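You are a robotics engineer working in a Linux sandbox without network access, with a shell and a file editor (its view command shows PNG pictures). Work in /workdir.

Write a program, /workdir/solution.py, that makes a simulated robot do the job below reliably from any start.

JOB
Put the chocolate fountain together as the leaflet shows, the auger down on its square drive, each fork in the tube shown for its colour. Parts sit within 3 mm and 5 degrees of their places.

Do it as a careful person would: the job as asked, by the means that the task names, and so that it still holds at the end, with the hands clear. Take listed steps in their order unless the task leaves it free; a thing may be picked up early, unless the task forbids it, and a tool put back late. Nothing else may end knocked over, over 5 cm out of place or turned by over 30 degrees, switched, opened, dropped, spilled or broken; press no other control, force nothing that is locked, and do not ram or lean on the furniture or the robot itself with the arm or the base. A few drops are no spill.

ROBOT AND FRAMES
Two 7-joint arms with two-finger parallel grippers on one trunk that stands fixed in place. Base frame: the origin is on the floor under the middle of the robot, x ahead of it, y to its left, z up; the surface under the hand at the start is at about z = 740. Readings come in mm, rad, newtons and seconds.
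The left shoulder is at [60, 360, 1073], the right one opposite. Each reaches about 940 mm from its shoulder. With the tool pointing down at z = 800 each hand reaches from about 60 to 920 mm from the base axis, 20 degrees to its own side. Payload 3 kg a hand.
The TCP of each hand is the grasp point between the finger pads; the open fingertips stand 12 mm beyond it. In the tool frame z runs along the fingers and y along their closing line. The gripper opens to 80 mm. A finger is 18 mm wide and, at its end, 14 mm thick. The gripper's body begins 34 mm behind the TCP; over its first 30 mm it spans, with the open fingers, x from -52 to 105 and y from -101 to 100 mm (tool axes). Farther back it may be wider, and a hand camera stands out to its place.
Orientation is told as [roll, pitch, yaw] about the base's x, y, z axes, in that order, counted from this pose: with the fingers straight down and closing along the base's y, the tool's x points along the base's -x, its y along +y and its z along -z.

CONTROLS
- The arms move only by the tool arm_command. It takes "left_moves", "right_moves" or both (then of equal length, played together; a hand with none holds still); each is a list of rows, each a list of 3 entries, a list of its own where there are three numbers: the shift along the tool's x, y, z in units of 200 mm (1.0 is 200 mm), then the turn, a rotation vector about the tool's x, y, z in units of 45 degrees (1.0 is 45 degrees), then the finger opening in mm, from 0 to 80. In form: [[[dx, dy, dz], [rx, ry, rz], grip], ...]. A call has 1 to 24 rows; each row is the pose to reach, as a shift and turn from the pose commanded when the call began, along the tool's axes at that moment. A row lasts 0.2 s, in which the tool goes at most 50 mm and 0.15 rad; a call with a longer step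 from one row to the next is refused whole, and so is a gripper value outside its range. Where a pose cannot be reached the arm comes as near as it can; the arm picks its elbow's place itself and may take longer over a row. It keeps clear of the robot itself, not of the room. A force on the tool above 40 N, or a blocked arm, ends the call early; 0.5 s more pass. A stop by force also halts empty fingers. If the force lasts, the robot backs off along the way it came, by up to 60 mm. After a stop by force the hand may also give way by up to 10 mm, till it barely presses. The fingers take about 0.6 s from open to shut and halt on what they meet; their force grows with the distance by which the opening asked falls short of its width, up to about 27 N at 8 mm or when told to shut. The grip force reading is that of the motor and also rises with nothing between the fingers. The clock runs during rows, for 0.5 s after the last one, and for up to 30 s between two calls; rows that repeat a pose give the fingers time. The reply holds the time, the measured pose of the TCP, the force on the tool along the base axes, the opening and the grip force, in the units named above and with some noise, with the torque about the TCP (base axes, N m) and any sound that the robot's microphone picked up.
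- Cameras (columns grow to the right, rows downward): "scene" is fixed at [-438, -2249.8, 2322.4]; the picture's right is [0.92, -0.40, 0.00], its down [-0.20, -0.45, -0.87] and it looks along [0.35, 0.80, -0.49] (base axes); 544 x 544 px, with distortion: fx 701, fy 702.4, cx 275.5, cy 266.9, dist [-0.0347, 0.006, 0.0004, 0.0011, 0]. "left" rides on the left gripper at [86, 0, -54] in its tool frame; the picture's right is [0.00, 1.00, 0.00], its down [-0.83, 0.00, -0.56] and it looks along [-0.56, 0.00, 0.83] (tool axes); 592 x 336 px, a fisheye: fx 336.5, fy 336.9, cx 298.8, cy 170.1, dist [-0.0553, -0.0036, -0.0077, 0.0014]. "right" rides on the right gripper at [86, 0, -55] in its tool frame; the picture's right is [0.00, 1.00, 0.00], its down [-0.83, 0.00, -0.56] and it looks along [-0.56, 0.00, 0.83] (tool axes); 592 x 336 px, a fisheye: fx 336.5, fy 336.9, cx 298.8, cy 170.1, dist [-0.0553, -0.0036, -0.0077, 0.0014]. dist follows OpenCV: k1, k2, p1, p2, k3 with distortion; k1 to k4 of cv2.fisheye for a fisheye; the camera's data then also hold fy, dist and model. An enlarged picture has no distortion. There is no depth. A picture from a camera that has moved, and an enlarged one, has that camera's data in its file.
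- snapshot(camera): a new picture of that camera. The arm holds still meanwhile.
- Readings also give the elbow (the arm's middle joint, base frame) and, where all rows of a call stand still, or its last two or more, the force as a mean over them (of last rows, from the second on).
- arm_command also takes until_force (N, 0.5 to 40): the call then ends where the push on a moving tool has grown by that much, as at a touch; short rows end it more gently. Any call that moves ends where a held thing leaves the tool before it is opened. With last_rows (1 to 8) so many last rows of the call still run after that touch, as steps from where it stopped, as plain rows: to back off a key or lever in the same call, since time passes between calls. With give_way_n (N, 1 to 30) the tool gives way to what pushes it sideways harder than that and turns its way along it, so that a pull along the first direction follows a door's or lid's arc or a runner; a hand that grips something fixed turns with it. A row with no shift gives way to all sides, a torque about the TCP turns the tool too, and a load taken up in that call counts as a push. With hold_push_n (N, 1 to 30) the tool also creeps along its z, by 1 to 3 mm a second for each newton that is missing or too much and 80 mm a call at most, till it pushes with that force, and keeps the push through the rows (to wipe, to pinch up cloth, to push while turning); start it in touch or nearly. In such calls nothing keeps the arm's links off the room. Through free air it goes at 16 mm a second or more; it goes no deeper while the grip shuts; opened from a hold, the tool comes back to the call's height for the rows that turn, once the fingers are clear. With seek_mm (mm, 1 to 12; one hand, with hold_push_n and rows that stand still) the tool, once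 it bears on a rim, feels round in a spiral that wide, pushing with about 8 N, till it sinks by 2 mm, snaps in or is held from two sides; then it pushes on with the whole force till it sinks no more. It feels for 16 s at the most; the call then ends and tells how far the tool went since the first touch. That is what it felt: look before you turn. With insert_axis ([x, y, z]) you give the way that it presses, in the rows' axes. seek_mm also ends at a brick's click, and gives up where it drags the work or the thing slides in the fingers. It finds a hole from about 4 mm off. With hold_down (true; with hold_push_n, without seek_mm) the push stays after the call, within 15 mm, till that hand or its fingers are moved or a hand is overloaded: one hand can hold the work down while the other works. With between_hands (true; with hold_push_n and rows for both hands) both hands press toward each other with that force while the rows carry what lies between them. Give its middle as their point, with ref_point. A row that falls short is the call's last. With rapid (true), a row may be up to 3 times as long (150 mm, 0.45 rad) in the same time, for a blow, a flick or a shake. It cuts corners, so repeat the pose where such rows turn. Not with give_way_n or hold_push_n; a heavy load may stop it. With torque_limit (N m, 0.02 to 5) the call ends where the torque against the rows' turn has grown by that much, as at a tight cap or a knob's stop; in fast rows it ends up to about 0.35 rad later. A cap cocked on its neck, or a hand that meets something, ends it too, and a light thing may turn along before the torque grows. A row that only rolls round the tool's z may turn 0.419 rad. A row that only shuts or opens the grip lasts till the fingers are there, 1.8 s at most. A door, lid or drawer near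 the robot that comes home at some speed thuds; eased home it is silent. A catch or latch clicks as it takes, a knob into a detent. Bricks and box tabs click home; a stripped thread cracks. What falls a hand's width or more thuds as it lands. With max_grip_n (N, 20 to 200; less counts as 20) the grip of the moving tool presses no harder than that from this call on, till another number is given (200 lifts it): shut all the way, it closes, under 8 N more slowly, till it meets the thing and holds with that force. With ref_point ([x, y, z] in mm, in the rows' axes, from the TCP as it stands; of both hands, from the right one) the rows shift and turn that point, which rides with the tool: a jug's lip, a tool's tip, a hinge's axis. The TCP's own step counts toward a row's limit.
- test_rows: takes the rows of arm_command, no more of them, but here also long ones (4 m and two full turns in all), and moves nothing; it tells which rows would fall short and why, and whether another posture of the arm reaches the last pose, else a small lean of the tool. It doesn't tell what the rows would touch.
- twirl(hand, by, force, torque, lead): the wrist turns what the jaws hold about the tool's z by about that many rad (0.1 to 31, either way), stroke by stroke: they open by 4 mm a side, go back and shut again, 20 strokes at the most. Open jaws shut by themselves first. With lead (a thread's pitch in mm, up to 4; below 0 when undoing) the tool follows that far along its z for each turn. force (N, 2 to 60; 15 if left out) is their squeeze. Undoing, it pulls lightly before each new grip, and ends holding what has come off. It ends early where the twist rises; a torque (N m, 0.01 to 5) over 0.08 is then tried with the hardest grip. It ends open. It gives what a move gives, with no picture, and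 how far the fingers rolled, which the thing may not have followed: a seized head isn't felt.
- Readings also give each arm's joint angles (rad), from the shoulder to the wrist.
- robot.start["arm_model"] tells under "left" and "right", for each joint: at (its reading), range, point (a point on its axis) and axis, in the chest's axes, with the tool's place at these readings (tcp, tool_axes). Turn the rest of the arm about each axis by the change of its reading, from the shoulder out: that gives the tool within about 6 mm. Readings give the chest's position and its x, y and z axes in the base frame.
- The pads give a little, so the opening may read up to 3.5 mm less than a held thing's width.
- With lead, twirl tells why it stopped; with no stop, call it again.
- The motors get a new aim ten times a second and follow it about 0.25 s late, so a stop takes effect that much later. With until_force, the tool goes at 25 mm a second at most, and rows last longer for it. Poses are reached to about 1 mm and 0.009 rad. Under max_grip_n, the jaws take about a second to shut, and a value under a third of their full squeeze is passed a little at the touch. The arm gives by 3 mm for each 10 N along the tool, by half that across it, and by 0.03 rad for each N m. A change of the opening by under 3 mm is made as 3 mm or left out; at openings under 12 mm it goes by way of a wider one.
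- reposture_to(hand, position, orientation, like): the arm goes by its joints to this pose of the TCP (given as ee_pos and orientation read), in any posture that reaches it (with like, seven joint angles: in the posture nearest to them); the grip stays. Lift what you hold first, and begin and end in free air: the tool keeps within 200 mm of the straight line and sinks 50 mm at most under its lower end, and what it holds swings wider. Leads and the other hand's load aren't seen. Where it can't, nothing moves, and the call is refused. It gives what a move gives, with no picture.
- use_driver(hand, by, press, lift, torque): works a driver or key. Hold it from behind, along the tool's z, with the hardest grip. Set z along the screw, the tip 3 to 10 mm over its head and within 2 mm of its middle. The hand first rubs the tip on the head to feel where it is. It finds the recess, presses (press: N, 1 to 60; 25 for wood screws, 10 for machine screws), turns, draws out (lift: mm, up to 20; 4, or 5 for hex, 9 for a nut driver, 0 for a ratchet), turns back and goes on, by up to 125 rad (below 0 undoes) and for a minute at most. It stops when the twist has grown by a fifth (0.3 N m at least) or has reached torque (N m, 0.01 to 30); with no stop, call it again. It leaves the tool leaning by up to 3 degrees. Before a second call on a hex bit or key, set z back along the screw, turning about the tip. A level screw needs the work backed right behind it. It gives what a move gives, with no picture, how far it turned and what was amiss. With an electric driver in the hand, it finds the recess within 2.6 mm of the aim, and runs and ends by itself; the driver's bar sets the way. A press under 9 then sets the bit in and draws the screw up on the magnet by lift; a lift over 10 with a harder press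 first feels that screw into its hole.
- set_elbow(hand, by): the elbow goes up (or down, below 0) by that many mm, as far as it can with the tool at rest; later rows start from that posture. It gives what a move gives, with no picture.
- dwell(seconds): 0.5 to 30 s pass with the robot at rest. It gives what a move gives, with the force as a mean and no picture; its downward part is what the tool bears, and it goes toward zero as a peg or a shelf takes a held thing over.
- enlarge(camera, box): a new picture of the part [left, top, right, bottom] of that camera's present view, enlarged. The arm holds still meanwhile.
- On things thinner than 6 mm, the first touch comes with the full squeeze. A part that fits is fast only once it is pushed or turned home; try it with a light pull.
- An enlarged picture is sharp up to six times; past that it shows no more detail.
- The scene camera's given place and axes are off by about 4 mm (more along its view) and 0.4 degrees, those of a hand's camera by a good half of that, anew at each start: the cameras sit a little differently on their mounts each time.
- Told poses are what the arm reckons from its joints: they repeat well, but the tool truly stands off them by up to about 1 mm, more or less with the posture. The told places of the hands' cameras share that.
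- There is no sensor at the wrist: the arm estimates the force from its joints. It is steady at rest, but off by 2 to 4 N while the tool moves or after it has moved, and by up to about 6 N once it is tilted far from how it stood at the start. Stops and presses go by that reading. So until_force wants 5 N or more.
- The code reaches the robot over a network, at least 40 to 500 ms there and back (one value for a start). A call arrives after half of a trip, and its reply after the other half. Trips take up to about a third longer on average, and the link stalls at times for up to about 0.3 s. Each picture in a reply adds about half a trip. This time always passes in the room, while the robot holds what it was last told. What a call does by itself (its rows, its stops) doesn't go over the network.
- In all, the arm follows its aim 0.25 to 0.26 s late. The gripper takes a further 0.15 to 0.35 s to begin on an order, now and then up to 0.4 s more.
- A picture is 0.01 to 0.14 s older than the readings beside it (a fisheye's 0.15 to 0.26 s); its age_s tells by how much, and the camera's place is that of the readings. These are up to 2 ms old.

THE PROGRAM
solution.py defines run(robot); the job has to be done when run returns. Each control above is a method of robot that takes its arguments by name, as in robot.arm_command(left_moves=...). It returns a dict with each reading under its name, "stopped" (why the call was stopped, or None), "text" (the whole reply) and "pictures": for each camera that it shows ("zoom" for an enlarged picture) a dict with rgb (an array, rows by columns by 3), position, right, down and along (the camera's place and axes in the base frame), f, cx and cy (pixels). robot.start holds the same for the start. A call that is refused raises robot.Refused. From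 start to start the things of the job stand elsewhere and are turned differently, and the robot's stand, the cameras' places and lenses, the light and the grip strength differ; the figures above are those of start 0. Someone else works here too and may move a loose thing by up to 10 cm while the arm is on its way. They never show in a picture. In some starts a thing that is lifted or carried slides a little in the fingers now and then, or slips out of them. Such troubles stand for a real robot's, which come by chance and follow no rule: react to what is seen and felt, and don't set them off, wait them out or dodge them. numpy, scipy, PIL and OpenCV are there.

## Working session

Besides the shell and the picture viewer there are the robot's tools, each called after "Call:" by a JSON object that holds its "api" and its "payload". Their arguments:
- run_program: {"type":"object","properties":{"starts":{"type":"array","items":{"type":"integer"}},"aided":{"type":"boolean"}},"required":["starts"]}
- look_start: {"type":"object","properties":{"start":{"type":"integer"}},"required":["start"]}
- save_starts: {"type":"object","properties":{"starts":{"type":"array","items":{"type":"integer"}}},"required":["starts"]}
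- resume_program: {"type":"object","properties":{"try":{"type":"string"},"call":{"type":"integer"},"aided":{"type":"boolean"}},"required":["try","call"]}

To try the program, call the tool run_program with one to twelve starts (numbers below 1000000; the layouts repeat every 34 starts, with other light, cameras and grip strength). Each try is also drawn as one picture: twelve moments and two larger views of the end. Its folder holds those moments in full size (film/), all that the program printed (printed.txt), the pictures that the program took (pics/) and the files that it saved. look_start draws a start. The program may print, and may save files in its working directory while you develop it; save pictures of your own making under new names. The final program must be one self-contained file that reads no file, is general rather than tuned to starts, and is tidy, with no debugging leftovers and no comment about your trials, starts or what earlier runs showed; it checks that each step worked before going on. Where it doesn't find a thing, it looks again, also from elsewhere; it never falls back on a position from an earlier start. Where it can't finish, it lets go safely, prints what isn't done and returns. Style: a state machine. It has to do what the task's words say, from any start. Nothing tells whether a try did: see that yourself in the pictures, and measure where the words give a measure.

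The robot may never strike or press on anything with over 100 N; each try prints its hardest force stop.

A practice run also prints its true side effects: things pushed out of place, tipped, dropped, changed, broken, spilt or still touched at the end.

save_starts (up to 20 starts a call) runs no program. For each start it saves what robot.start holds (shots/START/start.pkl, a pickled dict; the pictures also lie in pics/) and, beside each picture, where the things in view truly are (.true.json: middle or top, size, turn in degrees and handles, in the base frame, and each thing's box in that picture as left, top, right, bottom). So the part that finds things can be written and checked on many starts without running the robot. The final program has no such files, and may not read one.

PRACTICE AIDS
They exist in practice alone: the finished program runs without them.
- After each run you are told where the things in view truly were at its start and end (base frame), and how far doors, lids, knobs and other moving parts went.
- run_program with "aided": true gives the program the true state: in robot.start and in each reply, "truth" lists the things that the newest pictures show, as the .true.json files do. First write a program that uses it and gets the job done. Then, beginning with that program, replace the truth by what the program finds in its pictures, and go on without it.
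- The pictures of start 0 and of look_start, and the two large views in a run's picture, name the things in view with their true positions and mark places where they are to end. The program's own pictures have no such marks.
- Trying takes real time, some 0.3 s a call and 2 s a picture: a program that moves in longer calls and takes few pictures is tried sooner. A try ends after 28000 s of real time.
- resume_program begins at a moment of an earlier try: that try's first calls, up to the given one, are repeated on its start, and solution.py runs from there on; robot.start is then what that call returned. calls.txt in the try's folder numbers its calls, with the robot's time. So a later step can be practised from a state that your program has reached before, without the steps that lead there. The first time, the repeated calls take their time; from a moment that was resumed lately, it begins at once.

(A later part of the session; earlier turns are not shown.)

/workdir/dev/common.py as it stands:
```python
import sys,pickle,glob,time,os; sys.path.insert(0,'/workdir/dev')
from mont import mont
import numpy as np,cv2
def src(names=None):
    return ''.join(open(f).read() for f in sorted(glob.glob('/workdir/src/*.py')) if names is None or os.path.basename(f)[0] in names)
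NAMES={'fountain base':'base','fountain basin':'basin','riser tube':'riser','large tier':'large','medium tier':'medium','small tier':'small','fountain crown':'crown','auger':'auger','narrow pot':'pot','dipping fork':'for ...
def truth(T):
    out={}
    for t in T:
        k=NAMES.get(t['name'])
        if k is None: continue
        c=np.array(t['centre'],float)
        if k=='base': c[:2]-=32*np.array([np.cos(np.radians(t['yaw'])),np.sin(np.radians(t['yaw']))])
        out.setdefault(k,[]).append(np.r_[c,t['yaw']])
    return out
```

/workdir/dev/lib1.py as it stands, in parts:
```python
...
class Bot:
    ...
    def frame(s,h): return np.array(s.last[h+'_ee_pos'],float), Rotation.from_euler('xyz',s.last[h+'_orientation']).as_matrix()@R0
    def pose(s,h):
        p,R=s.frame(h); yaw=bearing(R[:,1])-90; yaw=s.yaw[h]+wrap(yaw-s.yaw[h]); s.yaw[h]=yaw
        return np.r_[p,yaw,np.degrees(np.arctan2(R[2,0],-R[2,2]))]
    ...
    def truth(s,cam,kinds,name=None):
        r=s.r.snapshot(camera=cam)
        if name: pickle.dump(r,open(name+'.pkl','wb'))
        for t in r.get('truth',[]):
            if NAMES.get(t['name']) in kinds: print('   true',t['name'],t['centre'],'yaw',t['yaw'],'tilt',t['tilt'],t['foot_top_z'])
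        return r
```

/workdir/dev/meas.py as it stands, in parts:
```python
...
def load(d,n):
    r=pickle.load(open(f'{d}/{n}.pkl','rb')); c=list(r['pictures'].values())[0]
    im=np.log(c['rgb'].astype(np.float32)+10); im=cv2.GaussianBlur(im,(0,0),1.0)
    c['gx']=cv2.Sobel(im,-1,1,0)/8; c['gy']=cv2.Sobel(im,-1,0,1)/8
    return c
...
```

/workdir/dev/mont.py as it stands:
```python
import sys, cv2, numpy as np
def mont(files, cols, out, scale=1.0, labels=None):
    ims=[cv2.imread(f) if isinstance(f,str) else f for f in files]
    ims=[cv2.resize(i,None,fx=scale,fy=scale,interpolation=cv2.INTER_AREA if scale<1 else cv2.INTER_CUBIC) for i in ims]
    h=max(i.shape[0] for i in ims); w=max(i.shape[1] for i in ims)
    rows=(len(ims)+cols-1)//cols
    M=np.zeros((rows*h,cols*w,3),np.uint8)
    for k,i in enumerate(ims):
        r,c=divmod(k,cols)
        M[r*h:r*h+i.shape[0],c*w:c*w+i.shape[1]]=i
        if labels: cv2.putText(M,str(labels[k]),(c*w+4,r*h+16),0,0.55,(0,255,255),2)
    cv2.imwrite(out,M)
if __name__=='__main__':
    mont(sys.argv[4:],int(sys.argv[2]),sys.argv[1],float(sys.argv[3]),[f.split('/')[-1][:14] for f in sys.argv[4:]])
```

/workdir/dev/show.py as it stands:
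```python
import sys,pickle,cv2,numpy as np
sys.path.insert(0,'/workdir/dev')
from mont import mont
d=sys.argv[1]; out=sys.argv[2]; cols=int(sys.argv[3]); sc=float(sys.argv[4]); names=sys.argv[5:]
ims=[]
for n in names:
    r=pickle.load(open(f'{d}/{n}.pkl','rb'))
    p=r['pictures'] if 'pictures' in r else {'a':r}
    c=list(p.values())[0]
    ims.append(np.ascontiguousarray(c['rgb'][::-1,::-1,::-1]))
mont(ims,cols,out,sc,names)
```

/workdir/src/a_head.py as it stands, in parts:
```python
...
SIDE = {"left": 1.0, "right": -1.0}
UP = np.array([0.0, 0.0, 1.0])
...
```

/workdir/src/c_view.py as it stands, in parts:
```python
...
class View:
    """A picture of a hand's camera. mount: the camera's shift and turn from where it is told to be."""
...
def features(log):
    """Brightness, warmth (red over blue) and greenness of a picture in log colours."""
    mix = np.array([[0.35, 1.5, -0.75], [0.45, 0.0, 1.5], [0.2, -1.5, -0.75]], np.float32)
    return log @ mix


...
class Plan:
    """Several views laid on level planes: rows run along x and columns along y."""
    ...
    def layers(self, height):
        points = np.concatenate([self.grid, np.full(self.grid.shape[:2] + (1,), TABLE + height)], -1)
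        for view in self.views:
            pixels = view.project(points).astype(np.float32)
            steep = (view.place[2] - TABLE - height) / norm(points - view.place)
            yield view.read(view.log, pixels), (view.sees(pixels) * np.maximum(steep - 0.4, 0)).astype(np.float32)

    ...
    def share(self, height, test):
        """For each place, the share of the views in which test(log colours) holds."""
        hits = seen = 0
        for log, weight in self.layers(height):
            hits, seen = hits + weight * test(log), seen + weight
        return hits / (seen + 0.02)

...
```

```bash
cd /workdir; cat runs/015_start0/printed.txt | cut -c1-160 | head -32; python dev/show.py runs/015_start0 v/a.png 4 0.75 g0z g2z g3z g1 g2 g3 g4 g5 g6 g7 g8
```

```text
 l [ 448.8  -51.  1199.4  -89.9    0.2] F [-0.9, -0.3, 0.7] T [-0.08, -0.06, -0.03] op 30.0 0.0 t 350.5  
down l [ 449.2  -51.  1145.1  -89.9    0.2] F [-1.1, -0.9, 1.3] T [0.06, -0.09, -0.06] op 30.0 0.0 t 354.0  
shut l [ 449.   -51.2 1145.3  -90.    -0.1] F [-1.3, -0.8, 1.9] T [0.15, -0.04, -0.02] op 12.5 26.7 t 355.3  
 r [ 449.2  -50.6 1099.9   90.3  -89.8] F [-3.2, -0.4, -1.2] T [0.16, 0.27, -0.58] op 12.5 27.3 t 355.3  
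   true dipping fork [667.0, -263.0, 760.0] yaw -78.0 tilt 90 [754.0, 767.0]
   true dipping fork [652.0, -192.0, 760.0] yaw -79.0 tilt 90 [754.0, 767.0]
   true dipping fork [449.0, -51.0, 1078.0] yaw -179.0 tilt 1 [1006.0, 1150.0]
   true dipping fork [659.0, -228.0, 760.0] yaw -79.0 tilt 90 [754.0, 767.0]
open r [ 449.2  -50.6 1099.9   90.2  -89.8] F [-3.8, -0.2, -0.7] T [0.16, 0.24, -0.56] op 29.5 0.0 t 356.6  
   true dipping fork [667.0, -263.0, 760.0] yaw -78.0 tilt 90 [754.0, 767.0]
   true dipping fork [652.0, -192.0, 760.0] yaw -79.0 tilt 90 [754.0, 767.0]
   true dipping fork [449.0, -51.0, 1078.0] yaw -179.0 tilt 1 [1006.0, 1150.0]
   true dipping fork [659.0, -228.0, 760.0] yaw -79.0 tilt 90 [754.0, 767.0]
 r [ 449.2 -129.6 1099.8   90.1  -90.2] F [-3.4, -0.9, -1.4] T [0.26, 0.24, -0.57] op 29.5 0.0 t 358.3  
 r [ 500.6 -300.3 1100.    89.8  -45. ] F [-2.3, 1.0, -0.6] T [0.18, -0.19, -0.19] op 29.5 0.1 t 360.6  
 r [ 499.6 -329.3 1100.2   -0.1    0. ] F [-2.8, 1.3, -0.1] T [0.1, -0.31, -0.2] op 29.5 0.1 t 363.8  
 l [ 539.5  -43.4 1099.2   -8.4   -0. ] F [-1.3, -0.6, 0.6] T [0.03, -0.18, 0.01] op 12.5 26.4 t 366.7  
 l [540.2 -43.1 980.6  -8.   -0.1] F [-0.5, -0.4, 0.6] T [0.11, 0.1, -0.07] op 12.5 26.7 t 368.3  
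 l [539.5 -42.6 979.7  -8.    0. ] F [-0.4, -0.5, -0.4] T [0.02, 0.05, -0.1] op 12.5 27.3 t 369.8  
   true dipping fork [667.0, -263.0, 760.0] yaw -78.0 tilt 90 [754.0, 767.0]
   true dipping fork [652.0, -192.0, 760.0] yaw -79.0 tilt 90 [754.0, 767.0]
   true dipping fork [539.0, -42.0, 913.0] yaw -97.0 tilt 1 [841.0, 985.0]
   true dipping fork [659.0, -228.0, 760.0] yaw -79.0 tilt 90 [754.0, 767.0]
[539.42 -42.9 ]
in l [539.4 -43.1 899.3  -8.    0. ] F [-1.7, -1.3, 1.6] T [0.12, -0.06, 0.04] op 12.5 27.1 t 374.8 stopped in row 9 (left hand): the force on the tool changed 
   true dipping fork [667.0, -263.0, 760.0] yaw -78.0 tilt 90 [754.0, 767.0]
   true dipping fork [652.0, -192.0, 760.0] yaw -79.0 tilt 90 [754.0, 767.0]
   true dipping fork [539.0, -43.0, 832.0] yaw -98.0 tilt 0 [760.0, 904.0]
   true dipping fork [659.0, -228.0, 760.0] yaw -79.0 tilt 90 [754.0, 767.0]
open l [539.4 -43.2 899.3  -8.    0. ] F [-1.7, -1.1, 1.4] T [0.13, -0.07, 0.04] op 19.5 0.1 t 376.6  
 l [539.5 -42.6 959.7  -8.    0. ] F [-0.8, -0.3, -0.1] T [0.11, -0.17, -0.05] op 19.5 0.2 t 378.1  
   true dipping fork [667.0, -263.0, 760.0] yaw -78.0 tilt 90 [754.0, 767.0]
```

View /workdir/v/a.png

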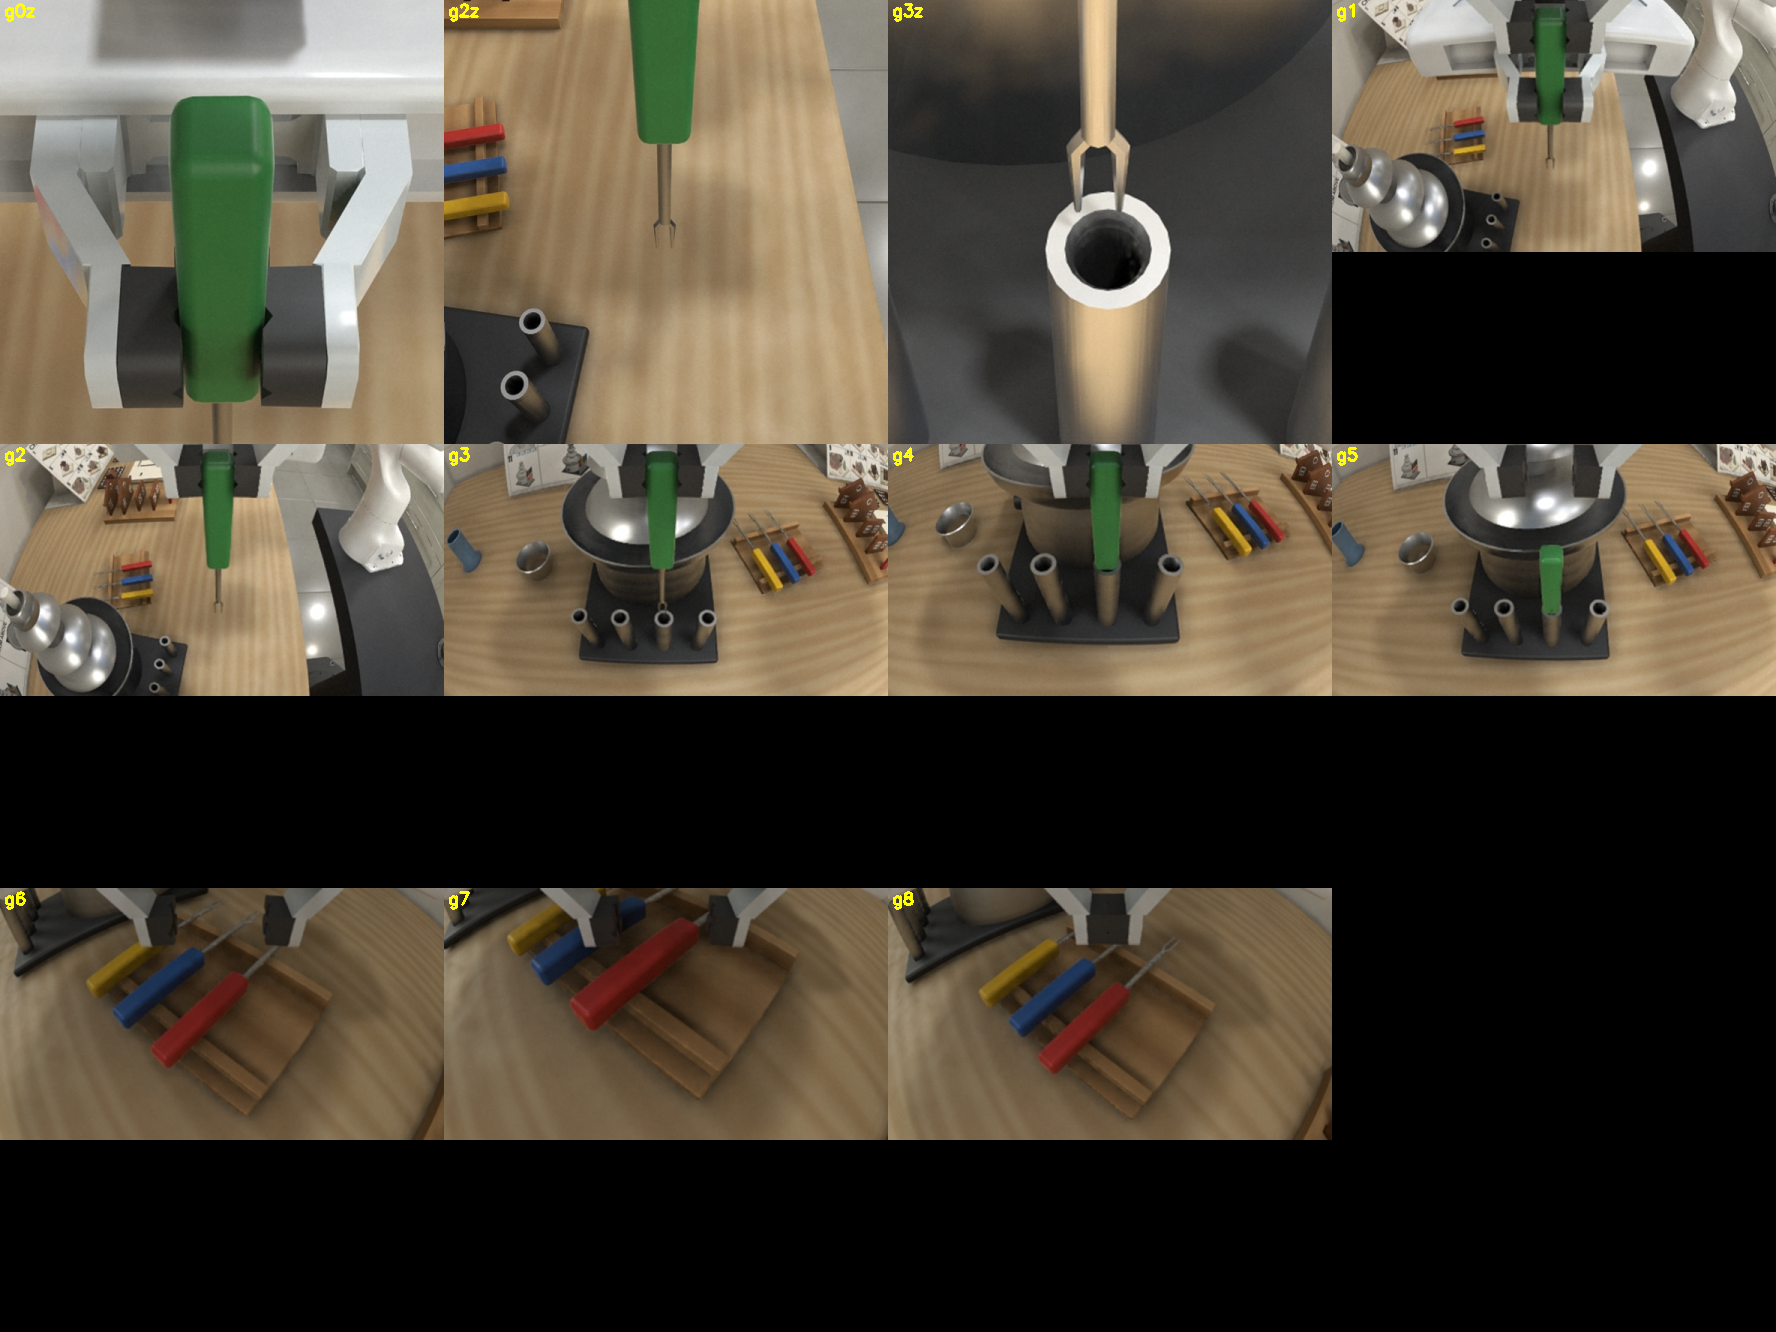

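View /workdir/runs/015_start0/film.png

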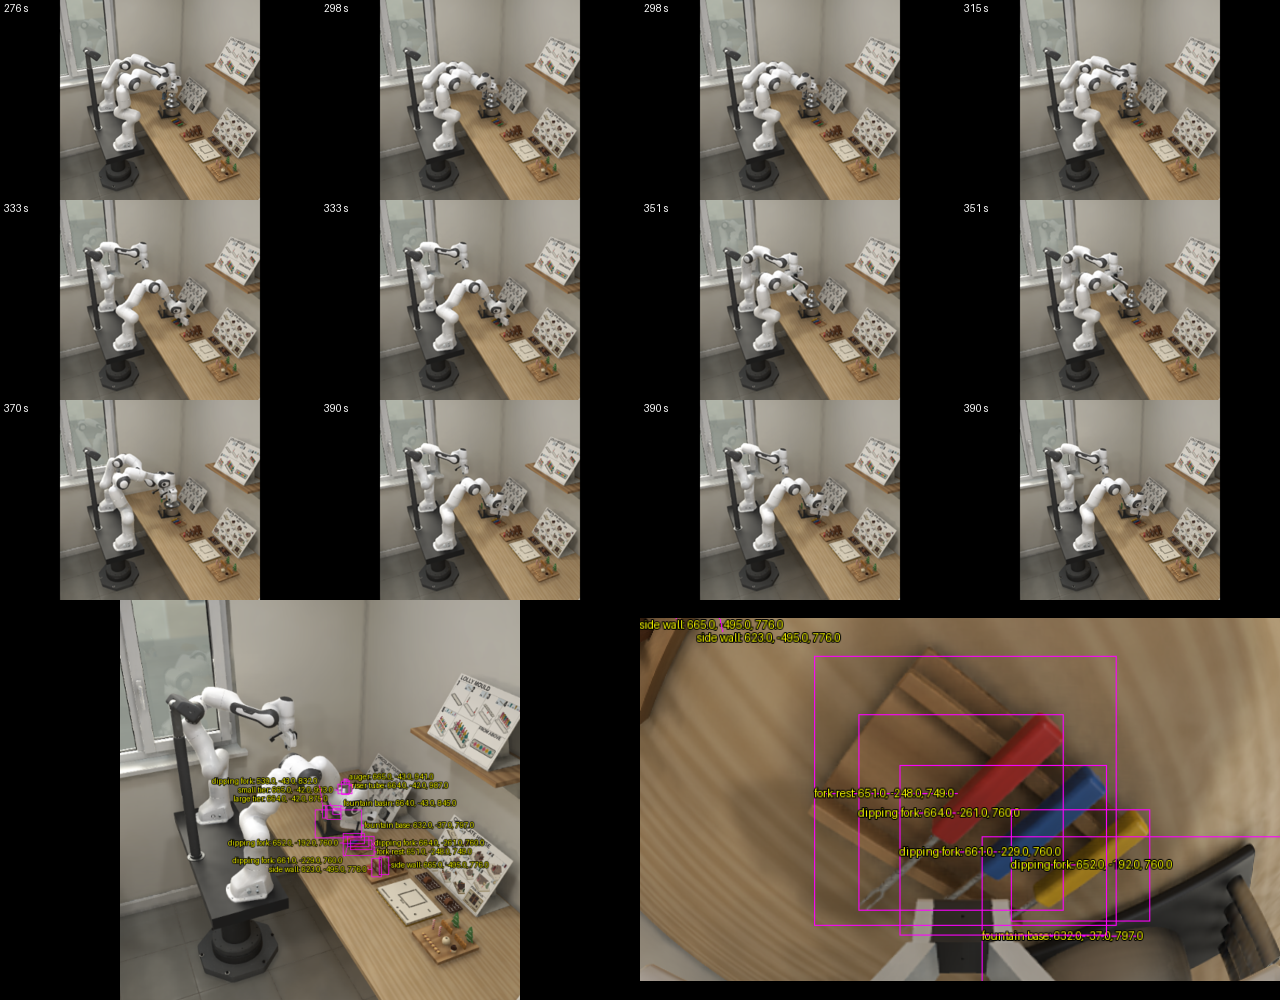

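```bash
cd /workdir; sed -n 204,222p runs/014_start0/calls.txt | tr '\n' ';'; echo; sed -n 204,222p runs/015_start0/calls.txt | tr '\n' ';'; ls runs/015_start0 runs/015_start0/film | tr '\n' ' '
```

```text
204 275.9 s arm_command;205 277.3 s arm_command;206 278.1 s arm_command;207 279.3 s arm_command;208 281.1 s arm_command;209 282.4 s arm_command;210 283.8 s arm_command;211 284.0 s snapshot;212 285.5 s arm_command;213 298.2 s arm_command;214 300.8 s arm_command;215 302.5 s arm_command;216 304.2 s arm_command;217 304.3 s snapshot;218 306.2 s arm_command;219 309.2 s arm_command;220 310.5 s arm_command;221 310.6 s snapshot;222 314.2 s arm_command;
204 275.9 s arm_command;205 277.3 s arm_command;206 278.1 s arm_command;207 279.3 s arm_command;208 281.1 s arm_command;209 282.4 s arm_command;210 283.8 s arm_command;211 284.0 s snapshot;212 285.5 s arm_command;213 298.2 s arm_command;214 300.8 s arm_command;215 302.5 s arm_command;216 303.9 s arm_command;217 304.0 s snapshot;218 305.9 s arm_command;219 308.8 s arm_command;220 310.1 s arm_command;221 310.2 s snapshot;222 313.2 s arm_command;runs/015_start0: calls.txt film film.png g0.pkl g0z.pkl g1.pkl g2.pkl g2z.pkl g3.pkl g3z.pkl g4.pkl g5.pkl g6.pkl g7.pkl g8.pkl pics printed.txt solution.py  runs/015_start0/film: 00_276s.png 01_298s.png 02_298s.png 03_315s.png 04_333s.png 05_333s.png 06_351s.png 07_351s.png 08_370s.png 09_390s.png 10_390s.png 11_390s.png 
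```

```bash
cd /workdir; python dev/show.py runs/005_start0 v/a.png 4 0.75 basin0 basin1 riser0 riser1 large0 small1 crown0 crown1 augtop0 auger1 augbot0 drive0; cat dev/mont.py; cat dev/e1.py | head -40
```

```text
import sys, cv2, numpy as np
def mont(files, cols, out, scale=1.0, labels=None):
    ims=[cv2.imread(f) if isinstance(f,str) else f for f in files]
    ims=[cv2.resize(i,None,fx=scale,fy=scale,interpolation=cv2.INTER_AREA if scale<1 else cv2.INTER_CUBIC) for i in ims]
    h=max(i.shape[0] for i in ims); w=max(i.shape[1] for i in ims)
    rows=(len(ims)+cols-1)//cols
    M=np.zeros((rows*h,cols*w,3),np.uint8)
    for k,i in enumerate(ims):
        r,c=divmod(k,cols)
        M[r*h:r*h+i.shape[0],c*w:c*w+i.shape[1]]=i
        if labels: cv2.putText(M,str(labels[k]),(c*w+4,r*h+16),0,0.55,(0,255,255),2)
    cv2.imwrite(out,M)
if __name__=='__main__':
    mont(sys.argv[4:],int(sys.argv[2]),sys.argv[1],float(sys.argv[3]),[f.split('/')[-1][:14] for f in sys.argv[4:]])
def run(robot):
    import io,contextlib
    b=Bot(robot); out=[]; T={}
    def take(r,h,kind):
        for t in r.get('truth',{}).get('things',[]) if isinstance(r.get('truth'),dict) else r.get('truth',[]): T[(t['name'],tuple(t['centre']))]=t
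        out.append((h,kind,list(r['pictures'].values())[0],b.pose(h)))
    with contextlib.redirect_stdout(io.StringIO()):
        l=list(b.pose('left')[0])+[0,0]; r=list(b.pose('right')[0])+[0,0]
        r=path(b,'right',r,[400,-400,1150,0,0])
        for p in [(540,380,1100,0,25),(660,330,1080,0,0),(560,100,1100,0,15)]:
            l=path(b,'left',l,p); take(robot.snapshot(camera='left'),'left','snap')
        l=path(b,'left',l,[400,400,1150,0,0])
        for p in [(540,-250,1100,0,25),(660,-220,1080,0,0),(660,-20,1060,0,-10)]:
            r=path(b,'right',r,p); take(robot.snapshot(camera='right'),'right','snap')
        take(robot.enlarge(camera='right',box=[160,20,496,336]),'right','zoom')
    pickle.dump((out,list(T.values())),open('survey.pkl','wb'))
    print([(t['centre'],t['yaw'],t['size'],t['tilt']) for t in T.values() if t['name']=='leaflet'], sorted({t['name'] for t in T.values()}))
```

View /workdir/v/a.png

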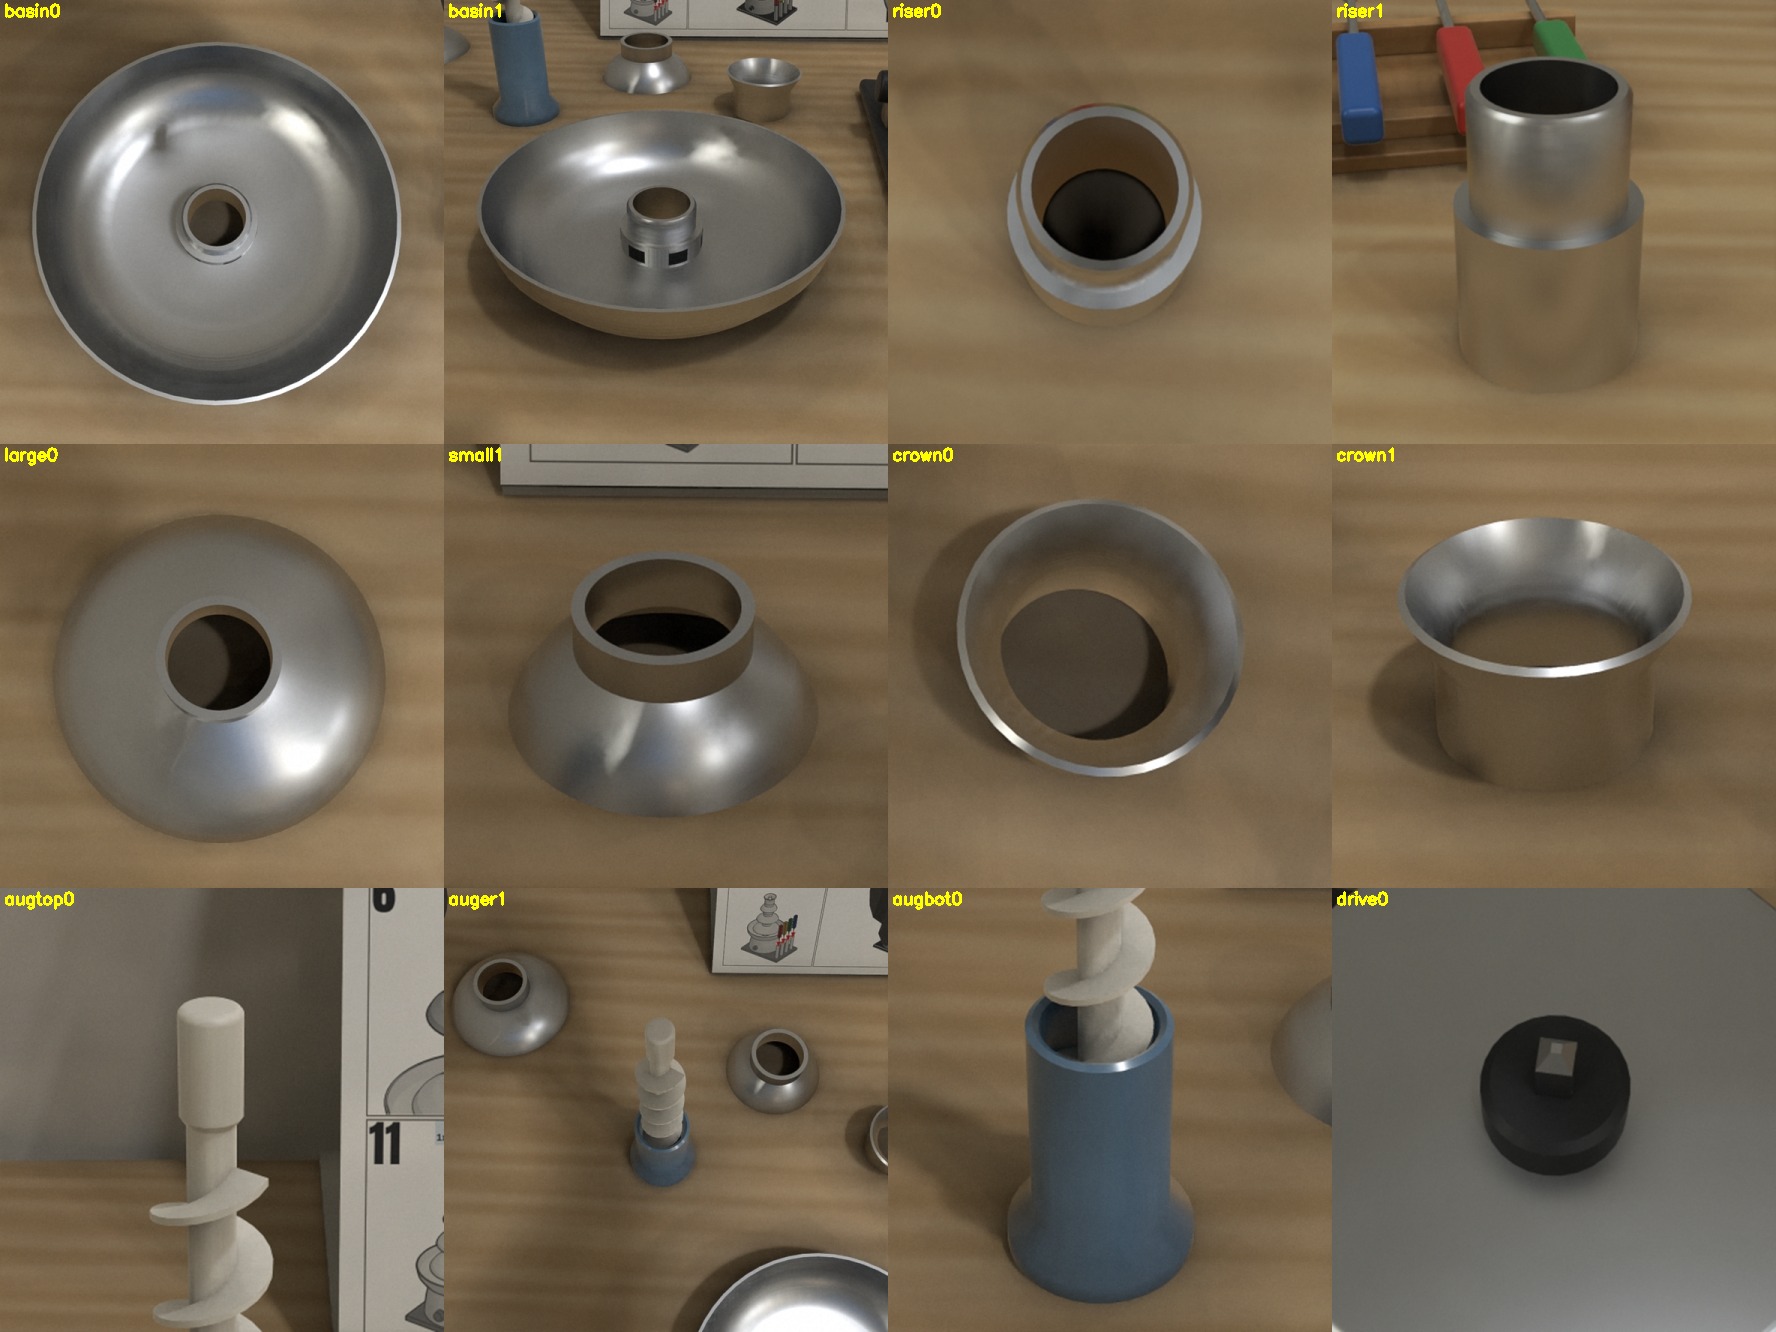

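```bash
cd /workdir; cat > dev/e8.py <<'E'
def run(robot):
    b=Bot(robot); A=np.array([663.8,-41.9])
    def quiet(f,*a,**k):
        import io,contextlib
        with contextlib.redirect_stdout(io.StringIO()): return f(*a,**k)
    def go(*a,**k): return quiet(b.go,*a,**k)
    def put(h,xy,top,w,g,seat,kind,offs,yaw=0,fly=1050,pitch=0,over=20,seek=False,axis=None):
        print('=====',kind)
        go(h,[*xy,max(fly,1000),yaw,pitch],grip=min(80,w+20)); go(h,[*xy,top+30,yaw,pitch])
        go(h,[*xy,top-g,yaw,pitch],until_force=10,hold=1); quiet(b.still,h,1,grip=0)
        if axis is not None: xy=axis; go(h,[*xy,top-g,yaw,pitch])
        go(h,[*xy,top+100,yaw,pitch]); go(h,[*xy,fly,yaw,pitch]); go(h,[*A,fly,yaw,pitch])
        for o in offs:
            for d in ((1,0),(0,-1)):
                P=A+o*np.array(d)
                go(h,[*P,seat-g+over,yaw,pitch],hold=1); go(h,[*P,seat-g+over,yaw,pitch],hold=1); p0=b.pose(h)
                r=go(h,[*P,seat-g-5,yaw,pitch],step=10,until_force=10); p=b.pose(h)
                print(o,d,'from',p0[:2]-A,'to',p[:2]-A,'high',round(p[2]-seat+g,1),r[h+'_contact_force'])
                if seek and p[2]-seat+g>5 and d==(1,0):
                    R=b.frame(h)[1]; r=quiet(b.still,h,3,hold_push_n=8,seek_mm=5,insert_axis=(R.T@-UP).tolist()); p=b.pose(h)
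                    print('   seek',p[:2]-A,'high',round(p[2]-seat+g,1),r['time'],r['stopped'], r['text'].split('\n')[-1][:200])
                go(h,[*p[:2],seat-g+over,yaw,pitch])
        go(h,[*A,seat-g+over,yaw,pitch],hold=2); go(h,[*A,seat-g-5,yaw,pitch],step=10,until_force=8); print('final high',round(b.pose(h)[2]-seat+g,1))
        quiet(b.still,h,1,grip=min(80,w+14)); p=b.pose(h); go(h,[*p[:2],p[2]+70],hold=1); b.truth(h,[kind,'base'])
        go(h,[*A,fly,yaw,pitch]); go(h,[450,300*SIDE[h],max(fly,1050),0,0])
    put('left',(543,193),770,36.4,1,855,'basin',(2,3,4),over=38)
    put('right',(510,-300),809,36.4,10,910,'riser',(2,3,4),seek=True)
    put('left',(425,450),776,45,-1,897,'large',(2,3,4))
    put('right',(807,-140),809,36.4,10,966,'riser',(),pitch=-15)
    put('left',(860,437),774,45,-3,953,'medium',(),pitch=-15,fly=1080)
    put('right',(874,-337),809,36.4,10,1022,'riser',(2,3),pitch=-15,fly=1100,seek=True)
    put('left',(793,207),773,45,-1,1009,'small',(2,3),fly=1080,yaw=-20,seek=True)
    b.truth('scene',['auger','pot'])
    put('left',(715,296),953,14,4,1044,'auger',(2,3,5),fly=1240,yaw=-25,pitch=-15,over=195,axis=(718,300))
E
cat src/a_head.py src/b_geom.py src/c_view.py dev/lib1.py dev/e8.py > solution.py
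```

```text
(no output)
```

Call:
{"api": "run_program", "payload": {"starts": [0], "aided": true}}

```text
start 0: the program ran to its end; ended at 422 s after 244 calls; force stops 0; side effects: none; picture: runs/016_start0/film.png
truly, at the start (base frame, mm): fountain base middle [632.0, -37.0, 797.0], turned 172.0 degrees; fountain basin middle [543.0, 193.0, 760.0], turned -7.0 degrees; riser tube middle [874.0, -337.0, 774.0], turned 44.0 degrees; large tier middle [425.0, 450.0, 758.0], turned -69.0 degrees; riser tube middle [807.0, -140.0, 774.0], turned 0.0 degrees; medium tier middle [860.0, 437.0, 757.0], turned 52.0 degrees; riser tube middle [510.0, -300.0, 774.0], turned -83.0 degrees; small tier middle [793.0, 207.0, 756.0], turned -91.0 degrees; fountain crown middle [723.0, 114.0, 756.0], turned 174.0 degrees; auger middle [718.0, 300.0, 850.0], turned -118.0 degrees; dipping fork middle [667.0, -263.0, 760.0], turned -79.0 degrees; dipping fork middle [652.0, -192.0, 760.0], turned -79.0 degrees; dipping fork middle [674.0, -298.0, 760.0], turned -79.0 degrees; dipping fork middle [659.0, -228.0, 760.0], turned -79.0 degrees; fork rest middle [651.0, -248.0, 749.0], turned -79.0 degrees; door slab middle [581.0, -495.0, 774.0], turned -90.0 degrees
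truly, at the end (base frame, mm): fountain base middle [632.0, -37.0, 797.0], turned 172.0 degrees; fountain basin middle [664.0, -42.0, 845.0], turned -15.0 degrees; riser tube middle [664.0, -42.0, 987.0], turned 43.0 degrees; large tier middle [664.0, -42.0, 879.0], turned -68.0 degrees; medium tier middle [665.0, -43.0, 936.0], turned 56.0 degrees; small tier middle [664.0, -42.0, 993.0], turned -94.0 degrees; fountain crown middle [723.0, 114.0, 756.0], turned 174.0 degrees; auger middle [665.0, -43.0, 953.0], turned -120.0 degrees; dipping fork middle [667.0, -263.0, 760.0], turned -79.0 degrees; dipping fork middle [652.0, -192.0, 760.0], turned -79.0 degrees; dipping fork middle [674.0, -298.0, 760.0], turned -79.0 degrees; dipping fork middle [659.0, -228.0, 760.0], turned -79.0 degrees; door slab middle [581.0, -495.0, 774.0], turned -90.0 degrees; fork rest middle [651.0, -248.0, 749.0], turned -79.0 degrees; side wall middle [623.0, -495.0, 776.0], turned -90.0 degrees; side wall middle [665.0, -495.0, 776.0], turned -90.0 degrees
0, -37.0, 797.0] yaw 172.0 tilt 0 [740.0, 855.0]
   true large tier [664.0, -42.0, 879.0] yaw -70.0 tilt 0 [861.0, 897.0]
===== riser
final high -0.2
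   true fountain base [632.0, -37.0, 797.0] yaw 172.0 tilt 0 [740.0, 855.0]
   true riser tube [874.0, -337.0, 774.0] yaw 44.0 tilt 0 [740.0, 809.0]
   true riser tube [664.0, -42.0, 932.0] yaw 1.0 tilt 0 [897.0, 966.0]
   true riser tube [664.0, -42.0, 876.0] yaw -71.0 tilt 0 [841.0, 910.0]
===== medium
final high -0.7
   true fountain base [632.0, -37.0, 797.0] yaw 172.0 tilt 0 [740.0, 855.0]
   true medium tier [664.0, -42.0, 936.0] yaw 52.0 tilt 0 [919.0, 953.0]
===== riser
2 (1, 0) from [2.3 0.1] to [2.1 0.3] high 0.5 [-1.8, -1.3, 8.5]
2 (0, -1) from [ 0.  -1.9] to [ 0.1 -1.3] high 0.5 [-0.5, 1.0, 8.5]
3 (1, 0) from [ 3.3 -0.2] to [3.3 0.2] high 12.5 [-2.0, -0.8, -2.3]
   seek [ 4.1 -4.6] high 0.7 275.3 None chest axes: [[1.0, 0.0, 0.0002], [0.0, 1.0, 0.0], [-0.0002, 0.0, 1.0]]
3 (0, -1) from [-0.5 -2.7] to [ 0.  -2.6] high 13.3 [-2.1, -1.5, 0.4]
final high 13.3
   true fountain base [632.0, -37.0, 797.0] yaw 172.0 tilt 0 [740.0, 855.0]
   true riser tube [665.0, -43.0, 987.0] yaw 44.0 tilt 0 [953.0, 1022.0]
   true riser tube [664.0, -43.0, 932.0] yaw 6.0 tilt 0 [897.0, 966.0]
   true riser tube [664.0, -42.0, 876.0] yaw -67.0 tilt 0 [841.0, 910.0]
===== small
2 (1, 0) from [2.7 0.6] to [ 1.9 -0.6] high 0.4 [-2.6, 0.8, 8.3]
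2 (0, -1) from [ 0.1 -3. ] to [ 0.1 -1.2] high 0.3 [-0.1, -1.0, 7.3]
3 (1, 0) from [ 3.2 -0.5] to [ 2.9 -0.3] high 0.6 [-2.2, 0.1, 1.9]
3 (0, -1) from [-0.5 -2.8] to [ 0.8 -2.8] high 0.2 [-0.8, 0.6, 7.8]
final high 0.1
   true fountain base [632.0, -37.0, 797.0] yaw 172.0 tilt 0 [740.0, 855.0]
   true small tier [664.0, -42.0, 993.0] yaw -93.0 tilt 0 [976.0, 1009.0]
   true auger [715.0, 297.0, 851.0] yaw -119.0 tilt 4 [748.0, 954.0]
   true narrow pot [718.0, 300.0, 777.0] yaw -118.0 tilt 0 [740.0, 815.0]
===== auger
2 (1, 0) from [2.6 0.2] to [ 2.1 -0.6] high 12.3 [-1.7, -1.4, 1.7]
2 (0, -1) from [ 1.1 -2.1] to [ 0.4 -1.5] high 172.2 [-1.5, -0.3, 1.1]
3 (1, 0) from [3.4 0.1] to [ 3.  -0.6] high 12.3 [-1.4, -0.7, 1.2]
3 (0, -1) from [ 0.2 -3.1] to [ 1.  -2.8] high 116.3 [-1.1, -0.6, 2.0]
5 (1, 0) from [4.9 0.7] to [ 5.3 -1.3] high 12.0 [-2.3, -1.7, 1.1]
5 (0, -1) from [ 0.2 -4.8] to [-0.3 -4.4] high 172.5 [-1.8, -1.2, 1.7]
final high 12.3
   true fountain base [632.0, -37.0, 797.0] yaw 172.0 tilt 0 [740.0, 855.0]
   true auger [665.0, -43.0, 953.0] yaw -120.0 tilt 0 [851.0, 1056.0]
```

```bash
cd /workdir; cut -c1-330 runs/016_start0/printed.txt | head -42
```

```text
===== basin
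2 (1, 0) from [2.  0.3] to [1.8 0.3] high 12.5 [-0.6, -0.2, -2.4]
2 (0, -1) from [ 0.2 -2.2] to [-0.6 -1.3] high -0.1 [-1.3, -0.1, -1.6]
3 (1, 0) from [3.3 0.4] to [3.5 0.1] high 13.2 [-1.7, -0.3, -1.8]
3 (0, -1) from [ 0.1 -3.4] to [ 0.3 -1.5] high 2.3 [-0.8, 3.7, -1.7]
4 (1, 0) from [ 4.3 -0.6] to [ 4.8 -0.1] high 13.6 [-0.9, -0.5, 0.0]
4 (0, -1) from [ 0.4 -4.1] to [ 0.5 -3.9] high 14.1 [-1.3, -0.9, 0.6]
final high 0.3
   true fountain base [632.0, -37.0, 797.0] yaw 172.0 tilt 0 [740.0, 855.0]
   true fountain basin [665.0, -43.0, 845.0] yaw -15.0 tilt 0 [825.0, 865.0]
===== riser
2 (1, 0) from [ 1.7 -0.5] to [ 2.1 -0.1] high -0.5 [-1.0, -1.3, -0.2]
2 (0, -1) from [-0.3 -2.2] to [ 1.2 -1.5] high -0.4 [-1.8, -2.0, 6.7]
3 (1, 0) from [ 2.6 -0.3] to [ 2.4 -0.3] high -0.3 [-1.9, -2.6, -0.4]
3 (0, -1) from [-0.3 -3.3] to [ 0.3 -4.1] high 13.0 [-1.6, -1.6, -1.8]
4 (1, 0) from [3.8 0. ] to [4.5 0.4] high 12.5 [-1.7, -0.1, -1.3]
   seek [ 1.  -2.6] high -1.4 110.3 None chest axes: [[1.0, 0.0, 0.0001], [0.0, 1.0, 0.0], [-0.0001, 0.0, 1.0]]
4 (0, -1) from [ 0.2 -4.1] to [ 1.1 -2.4] high -1.5 [-0.2, 0.8, 4.3]
final high -1.2
   true fountain base [632.0, -37.0, 797.0] yaw 172.0 tilt 0 [740.0, 855.0]
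   true riser tube [874.0, -337.0, 774.0] yaw 44.0 tilt 0 [740.0, 809.0]
   true riser tube [807.0, -140.0, 774.0] yaw 0.0 tilt 0 [740.0, 809.0]
   true riser tube [664.0, -41.0, 876.0] yaw -76.0 tilt 0 [841.0, 910.0]
===== large
2 (1, 0) from [ 1.7 -0.4] to [ 2.2 -0.3] high -0.4 [-1.6, -0.4, 0.2]
2 (0, -1) from [ 0.1 -1.7] to [ 0.7 -2.2] high -0.5 [0.3, -1.0, 0.4]
3 (1, 0) from [ 2.9 -0.7] to [ 3.1 -0.1] high -0.6 [-2.0, -1.5, 0.8]
3 (0, -1) from [-0.9 -3. ] to [ 1.1 -2.7] high -0.5 [-1.3, 1.1, 6.5]
4 (1, 0) from [ 4.3 -0.4] to [ 3.7 -0.5] high -0.5 [-1.1, -0.3, 1.7]
4 (0, -1) from [-0.1 -4.4] to [ 0.9 -3. ] high -0.6 [0.1, 3.4, 2.1]
final high -0.7
   true fountain base [632.0, -37.0, 797.0] yaw 172.0 tilt 0 [740.0, 855.0]
   true large tier [664.0, -42.0, 879.0] yaw -70.0 tilt 0 [861.0, 897.0]
===== riser
final high -0.2
   true fountain base [632.0, -37.0, 797.0] yaw 172.0 tilt 0 [740.0, 855.0]
   true riser tube [874.0, -337.0, 774.0] yaw 44.0 tilt 0 [740.0, 809.0]
   true riser tube [664.0, -42.0, 932.0] yaw 1.0 tilt 0 [897.0, 966.0]
   true riser tube [664.0, -42.0, 876.0] yaw -71.0 tilt 0 [841.0, 910.0]
===== medium
final high -0.7
   true fountain base [632.0, -37.0, 797.0] yaw 172.0 tilt 0 [740.0, 855.0]
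```

```bash
cd /workdir; cat > dev/t4.py <<'E'
from common import *
exec(src('abc'))
ims=[]
for f in sorted(glob.glob('runs/00[89]*/survey.pkl'))[:8]:
    o,T=pickle.load(open(f,'rb')); T=truth(T)
    V=[View(c,p[0],p[1],80,np.zeros(6)) for h,k,c,p in o if k=='snap']
    pl=Plan(V,(200,-700),(1250,800),4)
    L=list(pl.layers(0))
    mean=sum(l*w[...,None] for l,w in L)/(sum(w for l,w in L)[...,None]+1e-6)
    wood=np.median(np.concatenate([features(l)[w>0.3] for l,w in L]),0)
    print(f[5:16],wood)
    def is_wood(l):
        d=features(l)-wood
        return (np.abs(d[...,1])<0.33)&(np.abs(d[...,2])<0.09)&(d[...,0]>-1.0)&(d[...,0]<0.55)
    s0=pl.share(0,lambda l:~is_wood(l)); s1=pl.share(35,lambda l:~is_wood(l))
    a=np.clip(np.exp(mean)-8,0,255).astype(np.uint8)[...,::-1]
    ims+=[np.ascontiguousarray(a[::-1,::-1]),np.ascontiguousarray((np.dstack([s0,s0,s1])*255).astype(np.uint8)[::-1,::-1])]
mont(ims,4,'v/a.png',1.2)
E
python dev/t4.py
```

```text
008_start27 [4.623097   0.76337886 0.09968054]
009_start15 [4.632105   0.82524526 0.10061127]
009_start19 [4.7476625  0.8933308  0.11340094]
009_start2/ [4.6907663  0.79283154 0.08262384]
009_start22 [4.8975706  0.729406   0.08353722]
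009_start25 [4.6991277  0.93977845 0.07510883]
009_start30 [4.516258   0.67347693 0.09104347]
009_start7/ [4.5905747  0.8804023  0.10166216]
```

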